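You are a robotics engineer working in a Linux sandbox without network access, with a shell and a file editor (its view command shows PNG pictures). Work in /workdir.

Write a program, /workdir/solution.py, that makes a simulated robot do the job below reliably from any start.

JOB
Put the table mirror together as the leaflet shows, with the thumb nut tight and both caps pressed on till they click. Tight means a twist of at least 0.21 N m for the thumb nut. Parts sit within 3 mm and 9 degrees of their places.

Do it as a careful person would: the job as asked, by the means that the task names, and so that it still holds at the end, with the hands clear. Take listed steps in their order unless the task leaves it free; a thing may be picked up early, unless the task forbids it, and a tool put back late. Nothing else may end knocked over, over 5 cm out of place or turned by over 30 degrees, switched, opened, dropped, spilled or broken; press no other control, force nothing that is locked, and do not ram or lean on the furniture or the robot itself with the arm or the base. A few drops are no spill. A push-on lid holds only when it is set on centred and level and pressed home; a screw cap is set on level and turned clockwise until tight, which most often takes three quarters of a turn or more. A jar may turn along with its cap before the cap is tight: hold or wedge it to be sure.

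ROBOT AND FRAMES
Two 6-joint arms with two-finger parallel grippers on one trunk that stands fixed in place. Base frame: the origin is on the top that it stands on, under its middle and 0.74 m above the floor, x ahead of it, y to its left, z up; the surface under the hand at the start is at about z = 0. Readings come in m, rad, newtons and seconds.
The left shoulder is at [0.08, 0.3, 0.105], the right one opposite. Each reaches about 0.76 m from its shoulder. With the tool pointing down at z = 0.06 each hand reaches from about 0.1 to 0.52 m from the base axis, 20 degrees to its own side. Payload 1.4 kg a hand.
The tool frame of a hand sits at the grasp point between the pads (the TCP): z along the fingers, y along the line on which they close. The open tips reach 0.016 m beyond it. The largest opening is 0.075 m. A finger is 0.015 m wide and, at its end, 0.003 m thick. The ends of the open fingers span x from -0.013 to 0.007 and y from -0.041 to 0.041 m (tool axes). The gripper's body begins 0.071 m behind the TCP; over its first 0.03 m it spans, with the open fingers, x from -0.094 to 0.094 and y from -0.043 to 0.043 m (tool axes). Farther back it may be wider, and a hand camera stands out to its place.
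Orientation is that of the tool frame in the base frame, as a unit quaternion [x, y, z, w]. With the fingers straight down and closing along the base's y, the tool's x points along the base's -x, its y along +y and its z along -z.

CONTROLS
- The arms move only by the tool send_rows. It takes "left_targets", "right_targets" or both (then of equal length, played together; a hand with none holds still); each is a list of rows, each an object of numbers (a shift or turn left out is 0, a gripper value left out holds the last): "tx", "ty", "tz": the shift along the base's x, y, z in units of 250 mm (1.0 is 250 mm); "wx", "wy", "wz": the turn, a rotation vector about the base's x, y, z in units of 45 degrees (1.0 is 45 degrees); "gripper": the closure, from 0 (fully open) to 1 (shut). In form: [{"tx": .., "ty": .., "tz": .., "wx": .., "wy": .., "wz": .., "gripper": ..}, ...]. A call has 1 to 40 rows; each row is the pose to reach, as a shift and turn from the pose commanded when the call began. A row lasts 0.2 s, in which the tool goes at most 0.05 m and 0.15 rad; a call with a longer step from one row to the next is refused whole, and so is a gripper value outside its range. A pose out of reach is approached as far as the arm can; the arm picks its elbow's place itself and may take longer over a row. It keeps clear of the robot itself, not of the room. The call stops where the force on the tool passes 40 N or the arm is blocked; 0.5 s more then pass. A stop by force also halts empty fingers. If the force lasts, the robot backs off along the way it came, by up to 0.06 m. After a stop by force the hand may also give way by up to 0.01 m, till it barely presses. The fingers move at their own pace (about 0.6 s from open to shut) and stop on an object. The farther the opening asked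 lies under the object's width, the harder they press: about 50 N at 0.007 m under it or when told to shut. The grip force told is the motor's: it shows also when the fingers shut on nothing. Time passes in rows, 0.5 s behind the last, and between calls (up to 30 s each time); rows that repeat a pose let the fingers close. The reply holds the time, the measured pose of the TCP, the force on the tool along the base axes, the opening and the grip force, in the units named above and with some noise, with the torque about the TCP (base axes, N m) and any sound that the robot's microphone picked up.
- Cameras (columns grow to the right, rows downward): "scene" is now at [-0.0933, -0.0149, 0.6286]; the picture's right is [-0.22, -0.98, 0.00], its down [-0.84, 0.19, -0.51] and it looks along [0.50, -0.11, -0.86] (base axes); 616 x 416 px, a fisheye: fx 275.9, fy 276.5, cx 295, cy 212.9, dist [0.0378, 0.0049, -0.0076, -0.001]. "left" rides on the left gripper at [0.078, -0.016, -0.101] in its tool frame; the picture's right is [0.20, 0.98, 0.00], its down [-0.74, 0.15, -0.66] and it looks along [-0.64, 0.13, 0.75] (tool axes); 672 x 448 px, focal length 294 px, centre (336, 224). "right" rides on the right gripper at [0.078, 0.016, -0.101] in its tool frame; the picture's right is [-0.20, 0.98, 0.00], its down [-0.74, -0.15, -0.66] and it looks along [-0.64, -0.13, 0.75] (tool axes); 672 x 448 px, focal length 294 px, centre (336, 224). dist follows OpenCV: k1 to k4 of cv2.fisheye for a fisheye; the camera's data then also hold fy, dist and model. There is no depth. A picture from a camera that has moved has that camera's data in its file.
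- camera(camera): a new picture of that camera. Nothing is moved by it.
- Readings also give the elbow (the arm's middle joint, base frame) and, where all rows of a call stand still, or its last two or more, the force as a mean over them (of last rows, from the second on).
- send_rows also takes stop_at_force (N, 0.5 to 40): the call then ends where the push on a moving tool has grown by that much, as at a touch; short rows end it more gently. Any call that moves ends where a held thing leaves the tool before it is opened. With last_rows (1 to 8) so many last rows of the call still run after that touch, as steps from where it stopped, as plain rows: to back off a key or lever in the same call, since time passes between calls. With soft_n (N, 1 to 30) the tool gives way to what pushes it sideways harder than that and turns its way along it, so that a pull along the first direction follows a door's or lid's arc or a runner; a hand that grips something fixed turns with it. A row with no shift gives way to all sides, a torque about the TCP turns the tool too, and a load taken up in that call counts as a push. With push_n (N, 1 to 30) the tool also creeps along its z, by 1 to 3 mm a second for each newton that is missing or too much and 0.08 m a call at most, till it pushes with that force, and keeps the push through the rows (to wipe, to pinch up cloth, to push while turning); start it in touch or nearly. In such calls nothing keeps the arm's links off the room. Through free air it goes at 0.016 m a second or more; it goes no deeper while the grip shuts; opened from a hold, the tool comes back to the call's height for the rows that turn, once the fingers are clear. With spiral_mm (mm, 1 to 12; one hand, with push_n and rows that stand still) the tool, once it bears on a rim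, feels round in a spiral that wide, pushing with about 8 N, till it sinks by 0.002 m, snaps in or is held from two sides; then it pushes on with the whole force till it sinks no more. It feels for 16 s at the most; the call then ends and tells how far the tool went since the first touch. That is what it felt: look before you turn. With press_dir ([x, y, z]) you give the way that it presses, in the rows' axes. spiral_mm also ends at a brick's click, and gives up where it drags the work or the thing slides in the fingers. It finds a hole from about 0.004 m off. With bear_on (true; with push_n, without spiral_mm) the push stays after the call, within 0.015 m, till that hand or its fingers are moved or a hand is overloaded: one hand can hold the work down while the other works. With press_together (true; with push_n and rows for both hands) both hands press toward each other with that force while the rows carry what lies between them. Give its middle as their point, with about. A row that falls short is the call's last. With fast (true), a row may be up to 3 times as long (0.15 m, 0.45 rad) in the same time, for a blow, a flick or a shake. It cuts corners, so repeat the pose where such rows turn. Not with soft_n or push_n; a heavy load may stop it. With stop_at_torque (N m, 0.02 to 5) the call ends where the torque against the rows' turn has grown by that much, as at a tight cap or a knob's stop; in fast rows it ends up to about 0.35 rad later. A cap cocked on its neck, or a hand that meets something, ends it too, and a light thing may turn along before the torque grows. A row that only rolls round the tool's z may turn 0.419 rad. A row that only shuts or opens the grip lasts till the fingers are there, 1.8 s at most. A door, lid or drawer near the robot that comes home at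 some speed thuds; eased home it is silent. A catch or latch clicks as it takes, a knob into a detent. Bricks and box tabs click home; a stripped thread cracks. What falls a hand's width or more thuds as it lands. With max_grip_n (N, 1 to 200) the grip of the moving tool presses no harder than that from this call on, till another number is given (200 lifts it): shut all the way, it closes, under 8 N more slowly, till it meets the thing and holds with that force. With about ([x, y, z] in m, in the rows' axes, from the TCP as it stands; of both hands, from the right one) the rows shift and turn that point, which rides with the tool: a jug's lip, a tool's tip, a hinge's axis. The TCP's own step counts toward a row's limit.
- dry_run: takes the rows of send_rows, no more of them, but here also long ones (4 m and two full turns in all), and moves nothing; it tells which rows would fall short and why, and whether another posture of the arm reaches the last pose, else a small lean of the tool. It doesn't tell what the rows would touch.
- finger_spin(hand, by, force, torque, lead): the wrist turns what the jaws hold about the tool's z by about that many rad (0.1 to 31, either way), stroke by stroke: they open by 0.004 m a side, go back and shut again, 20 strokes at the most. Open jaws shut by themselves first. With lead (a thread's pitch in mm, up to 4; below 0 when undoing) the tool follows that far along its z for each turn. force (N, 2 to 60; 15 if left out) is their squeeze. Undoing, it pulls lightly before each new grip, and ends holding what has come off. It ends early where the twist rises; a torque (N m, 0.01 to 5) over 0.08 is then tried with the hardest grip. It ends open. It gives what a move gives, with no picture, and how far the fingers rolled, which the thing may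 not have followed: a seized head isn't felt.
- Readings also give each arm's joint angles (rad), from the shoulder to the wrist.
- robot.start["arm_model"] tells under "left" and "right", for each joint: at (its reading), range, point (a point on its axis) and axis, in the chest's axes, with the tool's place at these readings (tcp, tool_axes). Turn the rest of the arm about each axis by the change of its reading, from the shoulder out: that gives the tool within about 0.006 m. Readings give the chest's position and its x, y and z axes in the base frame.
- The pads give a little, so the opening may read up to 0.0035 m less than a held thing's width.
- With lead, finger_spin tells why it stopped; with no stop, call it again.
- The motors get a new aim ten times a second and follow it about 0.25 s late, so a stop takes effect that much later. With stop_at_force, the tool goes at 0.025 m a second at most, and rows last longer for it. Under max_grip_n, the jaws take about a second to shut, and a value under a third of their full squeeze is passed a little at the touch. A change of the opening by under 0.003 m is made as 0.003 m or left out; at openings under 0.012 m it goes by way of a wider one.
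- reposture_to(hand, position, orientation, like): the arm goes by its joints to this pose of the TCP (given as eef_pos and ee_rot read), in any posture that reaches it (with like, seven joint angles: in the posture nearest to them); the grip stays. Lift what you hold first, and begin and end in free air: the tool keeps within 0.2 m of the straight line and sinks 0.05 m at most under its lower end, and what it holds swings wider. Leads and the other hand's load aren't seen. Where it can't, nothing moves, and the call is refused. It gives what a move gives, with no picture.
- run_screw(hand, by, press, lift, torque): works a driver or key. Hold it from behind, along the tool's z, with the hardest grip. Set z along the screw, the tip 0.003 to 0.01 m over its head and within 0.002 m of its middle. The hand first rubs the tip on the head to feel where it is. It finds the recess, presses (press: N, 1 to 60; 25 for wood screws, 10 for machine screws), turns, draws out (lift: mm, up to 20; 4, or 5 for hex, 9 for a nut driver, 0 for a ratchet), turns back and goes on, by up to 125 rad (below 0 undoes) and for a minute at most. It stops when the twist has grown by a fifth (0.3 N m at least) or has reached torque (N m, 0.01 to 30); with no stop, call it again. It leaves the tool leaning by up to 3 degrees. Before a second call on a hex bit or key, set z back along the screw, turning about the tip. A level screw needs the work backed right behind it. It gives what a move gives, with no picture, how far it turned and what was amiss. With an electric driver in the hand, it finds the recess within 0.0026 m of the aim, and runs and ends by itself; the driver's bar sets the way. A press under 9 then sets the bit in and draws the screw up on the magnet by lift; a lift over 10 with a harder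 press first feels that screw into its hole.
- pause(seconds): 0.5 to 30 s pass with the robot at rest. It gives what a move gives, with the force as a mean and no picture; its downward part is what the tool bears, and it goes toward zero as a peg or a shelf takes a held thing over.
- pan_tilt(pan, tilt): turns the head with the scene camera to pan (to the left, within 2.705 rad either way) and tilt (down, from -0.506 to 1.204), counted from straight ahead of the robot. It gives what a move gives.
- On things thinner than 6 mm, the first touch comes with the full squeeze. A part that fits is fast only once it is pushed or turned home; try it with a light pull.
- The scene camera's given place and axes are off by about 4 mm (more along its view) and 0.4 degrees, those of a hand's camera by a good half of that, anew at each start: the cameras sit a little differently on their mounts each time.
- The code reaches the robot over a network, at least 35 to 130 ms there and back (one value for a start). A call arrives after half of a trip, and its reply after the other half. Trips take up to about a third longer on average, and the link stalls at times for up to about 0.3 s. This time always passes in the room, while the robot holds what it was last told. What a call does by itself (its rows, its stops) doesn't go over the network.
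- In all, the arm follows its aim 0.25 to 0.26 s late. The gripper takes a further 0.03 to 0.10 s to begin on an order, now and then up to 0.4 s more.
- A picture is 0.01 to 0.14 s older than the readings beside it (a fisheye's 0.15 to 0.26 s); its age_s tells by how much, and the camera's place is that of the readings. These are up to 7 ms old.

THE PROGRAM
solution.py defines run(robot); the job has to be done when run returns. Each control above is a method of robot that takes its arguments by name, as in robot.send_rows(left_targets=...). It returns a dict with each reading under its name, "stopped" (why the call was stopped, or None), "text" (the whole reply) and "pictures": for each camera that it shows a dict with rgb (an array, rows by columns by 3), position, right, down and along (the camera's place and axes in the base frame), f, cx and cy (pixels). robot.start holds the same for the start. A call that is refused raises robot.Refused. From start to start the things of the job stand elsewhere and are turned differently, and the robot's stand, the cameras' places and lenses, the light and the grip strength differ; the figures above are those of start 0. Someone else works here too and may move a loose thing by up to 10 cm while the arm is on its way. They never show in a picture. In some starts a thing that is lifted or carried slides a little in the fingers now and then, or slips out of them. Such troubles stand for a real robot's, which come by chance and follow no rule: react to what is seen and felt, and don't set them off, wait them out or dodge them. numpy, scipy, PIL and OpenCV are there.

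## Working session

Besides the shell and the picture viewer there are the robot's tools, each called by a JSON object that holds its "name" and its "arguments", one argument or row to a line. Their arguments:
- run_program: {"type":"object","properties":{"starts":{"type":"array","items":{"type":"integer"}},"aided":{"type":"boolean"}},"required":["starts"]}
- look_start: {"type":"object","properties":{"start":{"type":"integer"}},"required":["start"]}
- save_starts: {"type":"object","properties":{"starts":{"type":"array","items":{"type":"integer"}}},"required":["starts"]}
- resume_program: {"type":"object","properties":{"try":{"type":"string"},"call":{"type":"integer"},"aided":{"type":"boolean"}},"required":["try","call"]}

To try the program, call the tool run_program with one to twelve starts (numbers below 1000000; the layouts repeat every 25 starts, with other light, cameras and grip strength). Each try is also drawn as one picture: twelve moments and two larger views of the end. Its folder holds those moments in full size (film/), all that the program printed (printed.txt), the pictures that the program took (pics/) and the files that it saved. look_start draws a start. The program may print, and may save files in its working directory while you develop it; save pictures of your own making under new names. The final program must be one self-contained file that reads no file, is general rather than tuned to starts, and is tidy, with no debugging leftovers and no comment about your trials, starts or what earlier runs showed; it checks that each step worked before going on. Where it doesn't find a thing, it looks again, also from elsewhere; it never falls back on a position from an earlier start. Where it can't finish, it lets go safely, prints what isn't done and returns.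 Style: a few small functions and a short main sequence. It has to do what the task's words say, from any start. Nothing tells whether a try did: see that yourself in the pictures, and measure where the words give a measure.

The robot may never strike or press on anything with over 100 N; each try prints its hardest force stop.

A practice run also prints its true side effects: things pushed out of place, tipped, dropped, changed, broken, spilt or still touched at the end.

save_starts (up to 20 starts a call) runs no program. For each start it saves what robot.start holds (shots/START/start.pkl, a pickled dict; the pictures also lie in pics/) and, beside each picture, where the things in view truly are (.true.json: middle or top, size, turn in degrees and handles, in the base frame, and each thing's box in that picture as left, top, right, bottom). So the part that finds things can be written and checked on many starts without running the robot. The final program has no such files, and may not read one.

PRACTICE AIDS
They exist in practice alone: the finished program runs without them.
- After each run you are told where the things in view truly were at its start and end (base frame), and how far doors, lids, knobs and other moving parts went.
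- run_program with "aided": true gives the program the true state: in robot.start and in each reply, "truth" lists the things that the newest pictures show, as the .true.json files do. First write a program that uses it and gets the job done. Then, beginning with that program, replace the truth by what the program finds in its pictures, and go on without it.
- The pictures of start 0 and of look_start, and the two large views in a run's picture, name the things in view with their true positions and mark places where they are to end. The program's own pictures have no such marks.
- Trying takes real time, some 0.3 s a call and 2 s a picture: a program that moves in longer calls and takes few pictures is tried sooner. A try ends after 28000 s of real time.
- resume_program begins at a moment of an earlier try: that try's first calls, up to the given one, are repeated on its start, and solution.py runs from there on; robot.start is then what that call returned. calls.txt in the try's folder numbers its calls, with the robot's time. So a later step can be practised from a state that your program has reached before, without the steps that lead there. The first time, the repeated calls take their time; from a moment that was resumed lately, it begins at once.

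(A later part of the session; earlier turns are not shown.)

```bash
cd /workdir; cat src/j_skills.py src/k_main.py
```

```text
# ---------------------------------------------------------------- handling

EXITS = np.array([(0, 0, -1), (0.6, 0, -0.8), (1, 0, -0.2), (-0.6, 0, -0.8)])
REST = {"nut": 7.7 * MM, "cap": 1 * MM}  # how far over its seat a part rests till it is turned or pressed
ON_TABLE, SEATED = spread([3, 3, 0.1], [0.1, 0.1, 3]), spread([0.6, 0.6, 1.5], [2, 2, 3])
COARSE, FAIR = spread([2.5, 2.5, 1.5], [2, 2, 3]), spread(0.9, [1.5, 1.5, 2.5])


def choice(world, costs):
    """The arm and the style of grasp with the least effort."""
    if np.isinf(costs.min()):
        raise Trouble("a part is out of reach")
    side, style = np.unravel_index(costs.argmin(), costs.shape)
    return world.arms[SIDES[side]], style


def doorway(world, arm, tool, name):
    """A pose from which the open hand can go straight to a grasp, and to which it can withdraw."""
    room = Room(world, world.poses())
    for margin, depth in itertools.product((0.012, 0.006, 0.002), (0.04, 0.055, 0.07, 0.085, 0.1)):
        for way in np.r_[EXITS, [-tool[2, :3]]]:
            path = arm.solve(line(tool, tool @ frame(way * depth), 0.008))
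            if (room.free(arm, path, MM, gape(name)).all()
                    and room.free(arm, path[-1:], margin, [0, gape(name), OPEN]).all()):
                return tool @ frame(way * depth)
    return tool @ frame(-Z * 0.03)


def steer(world, arm, mover, goal, tolerance, *needed):
    """Looks and corrects till the tool or its load is at the goal, a function that gives the pose."""
    belief = world.belief
    for attempt in range(7):
        if arm.held:
            world.unsettle(arm.held, 0.15)
        world.look(arm, *needed)
        error = unframe(inv(goal()) @ belief.pose(mover))
        log('steer', mover, error)
        if (abs(error) < tolerance * (1 + 0.2 * attempt)).all():
            return
        if attempt > 3 and norm(error[:3]) > 3 * MM:
            break
        world.glide(arm, goal() @ belief.relate(mover, arm.side)[0])
    raise Trouble(f"the {arm.side} hand does not get to its place")


def reach_for(world, arm, name, holds):
    """Brings the open fingers round a part, in the easiest of these tool poses in its frame."""
    belief = world.belief
    world.park(*(other for other in world.arms.values() if other is not arm))
    for attempt in range(3):
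        room = Room(world, world.poses(name))
        hold = holds[np.argmin(effort(arm, belief.pose(name) @ holds, lift_for(world, name), room, name))]
        door = doorway(world, arm, belief.pose(name) @ hold, name)
        if attempt and norm(unframe(inv(door) @ belief.pose(arm.side)) * [1, 1, 1, 0.05, 0.05, 0.05]) < 0.006:
            break
        world.travel(arm, arm.solve(door), OPEN)
        world.look(arm, name)
    world.grip(arm, gape(name))
    world.glide(arm, frame(Z * MM) @ belief.pose(name) @ hold)
    steer(world, arm, arm.side, lambda: belief.pose(name) @ hold, FAIR, name)
    return hold


def pick(world, name, costs):
    """Takes a part and lifts it clear."""
    belief, (arm, style) = world.belief, choice(world, costs)
    log('pick', name, arm.side, style, costs.min())
    hold, lift = reach_for(world, arm, name, GRASPS[kind(name)][style]), lift_for(world, name)
    parent = belief.parent[name]
    belief.attach(name, arm.side)
    world.grip(arm, 0)
    if not -3.5 < arm.opening / MM - WIDTH[kind(name)] < 2:
        belief.attach(name, parent)
        world.unsure.add(name)
        raise Trouble(f"the fingers have missed the {name}")
    arm.held = name
    belief.loosen(name, spread([0.5, 2, 0.5], [3, 1, 3]), hold)
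    belief.insist(name, arm.side, hold, spread([9, 0.2, 9], [0.5, 9, 0.5]))
    world.look(arm)
    world.glide(arm, frame(Z * lift) @ belief.pose(arm.side), pace=0.008)
    world.unsettle(name, 1)
    world.look(arm, name)
    log('in hand', unframe(belief.value[name] @ hold))
    return arm


def carry_effort(world, arm, poses, lift, room=None):
    """Effort of bringing the held part to these poses as it is held, for each turn that it allows."""
    return effort(arm, poses[..., None, :, :] @ turns(arm.held) @ inv(world.belief.value[arm.held]), lift, room, arm.held)


def bring(world, arm, pose, lift):
    """Carries the held part to above a pose."""
    costs = carry_effort(world, arm, pose, lift, Room(world, world.poses(arm.held)))
    costs = np.minimum(costs, carry_effort(world, arm, pose, lift) + 9)
    tool = pose @ turns(arm.held)[costs.argmin()] @ inv(world.belief.value[arm.held])
    if np.isinf(costs.min()):
        raise Trouble(f"the place for the {arm.held} is out of reach")
    world.travel(arm, arm.solve(frame(Z * lift) @ tool))


def lower(world, arm, goal, way, lag):
    """Lowers the held part bit by bit till it lags so far behind, then eases off."""
    belief, height = world.belief, way + 2 * MM
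    tool = goal @ inv(belief.value[arm.held])
    while height > -2.5 * MM and belief.pose(arm.held)[2, 3] - goal[2, 3] < height + lag:
        height = max(height - (3.5 if height > way - 8 * MM else 7) * MM, -3 * MM)
        reply = world.glide(arm, frame(Z * height) @ tool, pace=0.004, press=True)
        log('lower', round(height * 1e3), unframe(inv(goal) @ belief.pose(arm.held)), reply[arm.side + '_ft_force'])
    world.glide(arm, belief.pose(arm.side))


def release(world, arm, parent, pose):
    """Lets go of the held part, which should come to rest at this pose, withdraws and looks at it."""
    name, arm.held = arm.held, None
    world.grip(arm, gape(name))
    world.belief.define(name, inv(world.belief.pose(parent)) @ pose, SEATED if parent else ON_TABLE, parent)
    world.glide(arm, doorway(world, arm, world.belief.pose(arm.side), name))
    world.look(arm, name)


def set_down(world, arm, spot):
    """Puts the held part on the table."""
    name = arm.held

    def goal():
        return turned_like(spot, world.belief.pose(name), name)

    bring(world, arm, spot, HOVER + 5 * MM)
    steer(world, arm, name, lambda: frame(Z * 6 * MM) @ goal(), COARSE, name)
    lower(world, arm, goal(), 4 * MM, 3 * MM)
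    release(world, arm, None, spot)


def insert(world, arm, parent, place, way):
    """Puts the held part into its place, a function that gives the pose, from so far above."""
    belief, name, rng = world.belief, arm.held, np.random.default_rng(len(world.places))
    rest, aside = REST.get(kind(name), 0), np.zeros(3)
    fine = spread([0.4, 0.4, 1.2], [1, 1, 0.6 * MM / shape_of(name).radius / DEG])

    def goal():
        return turned_like(place(), belief.pose(name), name)

    bring(world, arm, place(), way + HOVER)
    for _ in range(4):
        world.jostle(0.5)
        steer(world, arm, name, lambda: frame(aside + Z * (way + 3 * MM)) @ goal(), fine, parent, name)
        lower(world, arm, frame(aside) @ goal(), way, (2.5 if kind(name) == "cap" else 5.5) * MM)
        world.jostle(1)
        world.unsettle(name, 1)
        world.look(arm)
        error = unframe(inv(goal()) @ belief.pose(name))
        log('sunk', error)
        if norm(error[:2]) < 2 * MM and error[2] < (way + MM if kind(name) == "cap" else rest + 2.5 * MM):
            return release(world, arm, parent, frame(Z * rest) @ place())
        world.glide(arm, frame(Z * (way + 5 * MM - error[2])) @ belief.pose(arm.side), pace=0.006)
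        aside = rng.normal(size=3) * [0.5, 0.5, 0] * MM
    raise Trouble(f"the {name} does not go into its place")


def halfway(world, arm, seats=None):
    """A spot on the table for the held part, from which it can best be taken to where these efforts apply."""
    name, room = arm.held, Room(world, world.poses(arm.held))

    def total(poses, room=None):
        onward = efforts(world, name, poses, HOVER, room)
        onward = 0 if seats is None else np.minimum(least(onward + seats), least(onward) + 3 * RELAY)
        return carry_effort(world, arm, poses, HOVER, room).min(-1) + onward

    places = spots(world, name, room, np.arange(0, 360 / shape_of(name).symmetry, 30))
    places = places[np.argsort(total(places))[:120]]
    costs = total(places, room)
    if not np.isfinite(costs).any():
        raise Trouble(f"no free spot for the {name}")
    return places[costs.argmin()]


def fetch(world, step):
    """Gets a part into a grasp that suits its seat, setting it down on the way where need be."""
    lift = SEATS[step][3] * MM + HOVER
    for _ in range(3):
        room = Room(world, world.poses(step))
        seats = seat_efforts(world, step, seat(world, step), room)
        arm = world.holder() or pick(world, step, pick_efforts(world, step, world.poses()) + np.minimum(seats, 3 * RELAY))
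        upright = step != "nut" or world.belief.value[step][2, 2] < -0.9
        if step in STORED or upright and np.isfinite(carry_effort(world, arm, seat(world, step), lift, room)).any():
            return arm
        set_down(world, arm, halfway(world, arm, seats))
    raise Trouble(f"no grasp of the {step} suits its seat")


# ---------------------------------------------------------------- fastening

TWIST = 0.34  # N m beyond the arm's own friction: safely tight, and well short of stripping the thread
FINGERTIPS = np.concatenate(grasps("cap", 18, (0, 30, 60), (0, 15, 25, 35, 45), back=6.5)) @ frame(-X * 5 * MM)


def over_nut(world, yaws, heights=0):
    """Tool poses that hold the nut turned by these angles on the foot, and so much higher than now."""
    heights = world.belief.value["nut"][2, 3] + heights
    return world.belief.pose("foot") @ frame(np.multiply.outer(heights, Z), np.multiply.outer(yaws, Z)) @ GRASPS["nut"][0, 0]


def plan_stroke(world):
    """The arm, the angles at which its clockwise stroke begins and ends, and where its wrist is unrolled."""
    yaws, room, options = np.arange(0, 720, 15) * DEG, Room(world, world.poses("nut")), []
    for side, arm in world.arms.items():
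        tools = over_nut(world, yaws)
        costs, rolls = effort(arm, tools, HOVER, room, "nut"), abs(arm.solve(tools)[:, 5])
        for first, count in itertools.product(range(24), (4, 6, 8, 10)):
            span = slice(first, first + count + 1)
            options.append((costs[span].mean() + rolls[span].min() - 0.1 * count, side,
                            yaws[first + count], yaws[first], yaws[span][rolls[span].argmin()]))
    cost, side, *angles = min(options)
    if np.isinf(cost):
        raise Trouble("no hand can turn the nut")
    return world.arms[side], *angles


def on_flats(world, yaw):
    """The nearest angle at which the pads lie on flats of the nut."""
    return yaw + (unframe(world.belief.value["nut"])[5] - yaw + 15 * DEG) % (30 * DEG) - 15 * DEG


def swivel(world, arm, start, end, push=0, pace=0.12, **options):
    """Turns the hand about the nut's axis while pushing down. Gives the reply."""
    yaws = np.linspace(start, end, 2 + int(abs(end - start) / pace))[1:]
    path = arm.solve(over_nut(world, yaws, (yaws - start) / (2 * np.pi) * MM * (push > 0)))
    return world.follow(arm, [angles + arm.give(angles, push) for angles in path], press=push > 0, **options)


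def let_go_of_nut(world, arm, near):
    """Opens the fingers and looks at the nut. Gives the hand's angle, which is near the given one."""
    belief = world.belief
    yaw = near - unframe(inv(over_nut(world, near)) @ belief.pose(arm.side))[5]
    swivel(world, arm, yaw, yaw, opening=gape("nut"))
    belief.define("nut", frame(Z * belief.value["nut"][2, 3], Z * yaw), spread([0.2, 0.2, 0.7], [0.5, 0.5, 4]), "foot")
    belief.loosen("foot", spread([1.5, 1.5, 0], [0, 0, 5]))
    belief.loosen("crossbar", spread(0, [0, 0, 2]))
    world.look(arm, "foot", "nut")
    log('nut', unframe(inv(seat_on_parent('nut')) @ belief.value['nut']), 'foot', unframe(belief.pose('foot')), 'bar', unframe(belief.value['crossbar'])[5] / DEG)
    return yaw


def cinch(world, arm, start, yaw):
    """Turns the nut in small steps while feeling the twist. Gives the last angle and whether it is tight."""
    def step(k, push):
        reply = swivel(world, arm, yaw - 2 * DEG * (k - 1), yaw - 2 * DEG * k, push)
        log('cinch', k, reply[arm.side + "_moment"], reply[arm.side + "_ft_force"])
        return reply[arm.side + "_moment"][2]

    swivel(world, arm, start, yaw + 10 * DEG)
    friction = np.mean([step(k, 0) for k in range(-4, 1)][1:])
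    world.grip(arm, 0)
    for k in range(20):
        twist = step(k, min(6 + 0.4 * k, 12)) - friction
        if twist > TWIST or k > 7 and twist < 0.08:
            break
    return let_go_of_nut(world, arm, yaw - 2 * DEG * k), twist > TWIST


def tighten(world):
    """Runs the nut down stroke by stroke, and tightens it."""
    arm, first, last, unrolled = plan_stroke(world)
    yaw = on_flats(world, first)
    reach_for(world, arm, "nut", inv(world.belief.pose("nut")) @ over_nut(world, np.array([yaw])))
    for _ in range(int(10 * 2 * np.pi / (first - last))):
        nearly_home = world.belief.value["nut"][2, 3] - seat_on_parent("nut")[2, 3] < 2.5 * MM
        world.grip(arm, 0)
        swivel(world, arm, yaw, yaw, 4)
        reply = swivel(world, arm, yaw, yaw + last - first, 4, 0.07 if nearly_home else 0.12, stop_at_torque=0.2)
        log('stroke', reply[arm.side + "_moment"], reply[arm.side + "_ft_force"])
        yaw, tight = let_go_of_nut(world, arm, (first + last) / 2), False
        if reply["stopped"] and nearly_home:
            yaw, tight = cinch(world, arm, yaw, on_flats(world, unrolled + 10 * DEG))
        if tight:
            return world.glide(arm, doorway(world, arm, world.belief.pose(arm.side), "nut"))
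        swivel(world, arm, yaw, on_flats(world, first))
        yaw = on_flats(world, first)
    raise Trouble("the nut does not get tight")


def press_home(world, name):
    """Presses a cap down with the shut fingers till it clicks."""
    belief, room = world.belief, Room(world, world.poses(name))
    costs = np.array([effort(arm, belief.pose(name) @ FINGERTIPS, 2 * HOVER, room, name) for arm in world.arms.values()])
    arm, k = choice(world, costs - [[0.3 * (norm(arm.angles() - PARK) > 0.1)] for arm in world.arms.values()])
    world.park(*(other for other in world.arms.values() if other is not arm))
    world.travel(arm, arm.solve(frame(Z * 2 * HOVER) @ belief.pose(name) @ FINGERTIPS[k]), 0)
    steer(world, arm, arm.side, lambda: frame(Z * 4 * MM) @ belief.pose(name) @ FINGERTIPS[k], FAIR, name)
    touch, clicks = belief.pose(name) @ FINGERTIPS[k], world.clicks
    world.glide(arm, frame(-Z * 2 * MM) @ touch, pace=0.003, press=True)
    for force in range(6, 31, 4):
        if world.clicks == clicks:
            reply = world.follow(arm, [arm.solve(touch) + arm.give(arm.solve(touch), force)], press=True)
            log('press', force, unframe(inv(touch) @ belief.pose(arm.side)), reply[arm.side + '_ft_force'])
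    world.follow(arm, [arm.solve(touch)])
    world.rise(arm, 2 * HOVER)
    world.jostle(1)
    world.unsettle(name, 1)
    world.look(arm, name)
    if world.clicks == clicks:
        raise Trouble(f"the {name} has not clicked")


# ---------------------------------------------------------------- the job

def in_place(world, step):
    """Whether a part was last seen on its seat."""
    pose = world.belief.pose(step)
    error = unframe(inv(turned_like(seat(world, step), pose, step)) @ pose)
    log('in place?', step, error)
    return (world.belief.parent[step] == SEATS[step][0] and norm(error[:2]) < 2.5 * MM
            and error[2] < REST.get(kind(step), 0) + 2.5 * MM and norm(error[3:5]) < 6 * DEG)


def place_foot(world):
    """Stands the foot where all the work can be reached."""
    if world.holder():
        set_down(world, world.holder(), halfway(world, world.holder()))
    site, poses = choose_site(world), world.poses()
    log('site', unframe(site))
    if np.allclose(site[:2, 3], poses["foot"][:2, 3]):
        return world.belief.define("foot", site, ON_TABLE)
    costs = pick_efforts(world, "foot", poses) + pick_efforts(world, "foot", {**poses, "foot": site})
    set_down(world, pick(world, "foot", costs), site)


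def fit(world, step):
    """Does one step of the leaflet."""
    if not in_place(world, step):
        insert(world, fetch(world, step), SEATS[step][0], lambda: seat(world, step), SEATS[step][3] * MM)
    if not in_place(world, step):
        raise Trouble(f"the {step} does not sit right")
    if step == "nut":
        tighten(world)
    if kind(step) == "cap":
        press_home(world, step)


def persist(world, action, *args):
    """Looks round and acts, several times over if things go wrong."""
    for attempts_left in reversed(range(5)):
        try:
            search(world)
            return action(world, *args)
        except (Trouble, world.robot.Refused) as trouble:
            print(f"trouble: {trouble}")
            if not attempts_left:
                raise


def put_away(world):
    """Puts a held part back in its stand or on the table, and takes the hands clear."""
    arm = world.holder()
    if arm and arm.held in STORED:
        stand, pose = STORED[arm.held]
        insert(world, arm, stand, lambda: world.belief.pose(stand) @ pose, DEPTH[stand] * MM)
    elif arm:
        set_down(world, arm, halfway(world, arm))
    world.park()


def run(robot):
    world, left = World(robot), list(SEATS)
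    try:
        wake_up(world)
        persist(world, place_foot)
        while left:
            persist(world, fit, left[0])
            print(f"done: {left.pop(0)}")
    except (Trouble, robot.Refused):
        print("not done: " + ", ".join(left))
    try:
        put_away(world)
    except (Trouble, robot.Refused) as trouble:
        print(f"the hands are not clear: {trouble}")
```

```bash
cd /workdir; cat dev.py build.py ed.py ovs.py; wc runs/024_start*/printed.txt; ls runs/024_start0 | head -30
```

```text
import pickle,time
from PIL import Image
np.set_printoptions(precision=2,suppress=True,linewidth=170)
def truth_objs(truth):
    out={}; posts=[]; cnt={}
    for t in truth:
        n=t['name'].split()[-1]; c=np.array(t['centre'],float); R=Z*t['yaw']*DEG
        if n!='mirror': c[2]=0.008 if n=='post' else 0
        else: c[2]=0.080; out['rack']=frame([c[0],c[1],0],R)
        if n=='post': posts.append(c); Rp=R
        if n in('post','cap'): cnt[n]=cnt.get(n,0)+1; n=f'{n} {cnt[n]}'
        out[n]=frame(c,R)
    if len(posts)==2: out['holder']=frame([*np.mean(posts,0)[:2],0],Rp)
    return out
def overlay(view,names=None,sc=2,extra={}):
    im=cv2.resize(view.rgb.astype(np.uint8),None,fx=sc,fy=sc,interpolation=cv2.INTER_CUBIC)
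    for n,T in {**view.things,**extra}.items():
        if n.split()[0] in('palm','finger') or (names and n not in names): continue
        P,N,rim=view.outline(n,T)
        for u,r in zip(view.project(carry(T,P)),rim):
            x,y=((u+0.5)*sc-0.5).round().astype(int); cv2.rectangle(im,(x,y),(x+(sc>2),y+(sc>2)),(0,255,0) if r else (255,0,255),-1)
    return im
def from_truth(w,things,noise=None):
    b=w.belief
    for n,T in truth_objs(things).items():
        if n in STORED: continue
        sy=shape_of(n).symmetry; s=spread([3,3,0.1],[0.1,0.1,{12:10,4:30}.get(sy,3)])
        b.define(n,T,s); w.missing.discard(n); w.places.append(T[:3,3])
import threading,os,sys
T00=time.time()
def watchdog(sec):
    def bye(): print('WATCHDOG',flush=True); os._exit(1)
    t=threading.Timer(sec,bye); t.daemon=True; t.start()
def log(*a):
    out=[]
    for x in a:
        if isinstance(x,np.ndarray) and x.shape==(6,): x=(x*np.r_[[1e3]*3,[1/DEG]*3]).round(1)
        out.append(x)
    print(f'[{Proxy.n}]',*out,flush=True)
class Proxy:
    n=0
    def __init__(s,robot): s.r=robot; s.start=robot.start; s.Refused=robot.Refused; s.truth=None
    def __getattr__(s,k):
        f=getattr(s.r,k)
        def g(**kw):
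            o=f(**kw); Proxy.n+=1
            if o.get('truth'): s.truth=o['truth']
            if k!='camera': s.last=o
            t=o.get('text','')
            if k not in('camera','dry_run'):
                extra=[l for l in t.split('\n') if l and not re.match(r'(t|left_.*|right_.*|chest.*|head.*|truth.*):',l) and 'joints allow' not in l]
                if o.get('stopped') or extra: log(k,'STOP' if o.get('stopped') else '',o.get('stopped') or '',' | '.join(extra)[:600])
            return o
        return g
def state(w):
    b=w.belief
    return dict(n=Proxy.n,b=(b.value,b.parent,b.rows,b.cov),w={k:v for k,v in w.__dict__.items() if k not in('robot','belief','arms','last_view','last')},arms={s:{k:v for k,v in a.__dict__.items() if k!='belief'} for s,a in w.arms.items()})
def checkpoint(w,label,**extra):
    import gzip; pickle.dump({**state(w),**extra},gzip.open(f'ck_{label}.pkl','wb',1)); log('CHECKPOINT',label)
def restore(robot,path):
    import gzip; d=pickle.load(gzip.open(path)); w=World.__new__(World); w.__dict__.update(d['w']); w.robot=robot; b=w.belief=Belief(); b.value,b.parent,b.rows,b.cov=d['b']; w.arms={}
    for s,v in d['arms'].items(): a=Arm.__new__(Arm); a.__dict__.update(v); a.belief=b; w.arms[s]=b.arms[s]=a
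    Proxy.n=d['n']; w.extra=d
    if robot:
        q=[a.q for a in w.arms.values()]
        if 'left_eef_pos' in robot.start: w.take(robot.start)
        log('restored',[((a.q-x)*1e3).round().tolist() for a,x in zip(w.arms.values(),q)])
    return w
_measure=World.measure
def measure_(w,view,name):
    r=_measure(w,view,name)
    if r is not None: view.notes=getattr(view,'notes',[])+[f"{'' if r else '!'}{name[:3]}{name[-1] if ' ' in name else ''} {w.last[0]:.2f}/{w.last[1]}"]
    return r
World.measure=measure_
def flush(w):
    v=w.__dict__.pop('last_view',None)
    if v is not None:
        print(f'[{v.n}] look',v.camera[0],' '.join(getattr(v,'notes',[])),flush=True); k=-1 if v.camera[0]!='s' else 1
        cv2.imwrite(f'ov_{v.n:03d}.jpg',overlay(v)[::k,::k,::-1],[1,85])
_view=World.view
def view_(w,*a):
    flush(w); v=w.last_view=_view(w,*a); v.n=Proxy.n; W[:]=[w]; return v
World.view=view_
W=[]; _log=log
def log(*a):
    if W and a and a[0]!='guess': flush(W[0])
    _log(*a)
_guess=best_guess
def best_guess(w,view,name,decoys):
    s,T=_guess(w,view,name,decoys); log('guess',view.camera[0],name,round(s,2),'' if T is None else T[:2,3]); return s,T
_persist=persist
def persist(w,action,*a):
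    checkpoint(w,(a[0] if a else 'foot').replace(' ','')); return _persist(w,action,*a)
_Trouble_init=Trouble.__init__
def tinit(s,*a): _Trouble_init(s,*a); log('TROUBLE',*a)
Trouble.__init__=tinit
_run=run
def run(robot):
    watchdog(1500); _run(Proxy(robot)); log('end',f'{time.time()-T00:.0f}s')
import sys,glob
src=''.join(open(f).read() for f in sorted(glob.glob('/workdir/src/[a-z]_*.py')))
open('/workdir/core.py','w').write(src.rstrip()+'\n')
if len(sys.argv)>1:
    extra='' if sys.argv[1]=='final' else '\n\n'+''.join(open('/workdir/'+f).read()+'\n' for f in sys.argv[1:])
    open('/workdir/solution.py','w').write(src.rstrip()+'\n'+extra)
def sub(f,a,b,n=1):
    f='/workdir/src/'+f if '/' not in f else f
    s=open(f).read(); assert s.count(a)==n,(f,a,s.count(a)); open(f,'w').write(s.replace(a,b))
import sys,glob
from PIL import Image,ImageDraw
run=glob.glob(f'/workdir/runs/{sys.argv[1]}*')[0]; ns=sys.argv[2].split(','); crop=eval(sys.argv[3]) if len(sys.argv)>3 else (300,150,1044,850); sc=float(sys.argv[4]) if len(sys.argv)>4 else 1
w,h=int((crop[2]-crop[0])*sc),int((crop[3]-crop[1])*sc); nc=max(1,min(len(ns),1600//w))
im=Image.new('RGB',(w*nc,h*((len(ns)-1)//nc+1)))
for k,n in enumerate(ns):
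    a=Image.open(f'{run}/ov_{int(n):03d}.jpg').crop(crop).resize((w,h),Image.BICUBIC); ImageDraw.Draw(a).text((3,3),n,fill='yellow'); im.paste(a,(w*(k%nc),h*(k//nc)))
im.save('/tmp/a.png')
  423  5342 30413 runs/024_start0/printed.txt
  537  6148 34440 runs/024_start5/printed.txt
  960 11490 64853 total
calls.txt
ck_column.pkl
ck_crossbar.pkl
ck_foot.pkl
ck_nut.pkl
ck_post1.pkl
ck_post2.pkl
film
film.png
ov_009.jpg
ov_017.jpg
ov_018.jpg
ov_019.jpg
ov_020.jpg
ov_022.jpg
ov_024.jpg
ov_026.jpg
ov_028.jpg
ov_031.jpg
ov_034.jpg
ov_036.jpg
ov_038.jpg
ov_040.jpg
ov_042.jpg
ov_044.jpg
ov_051.jpg
ov_054.jpg
ov_056.jpg
ov_059.jpg
ov_062.jpg
```

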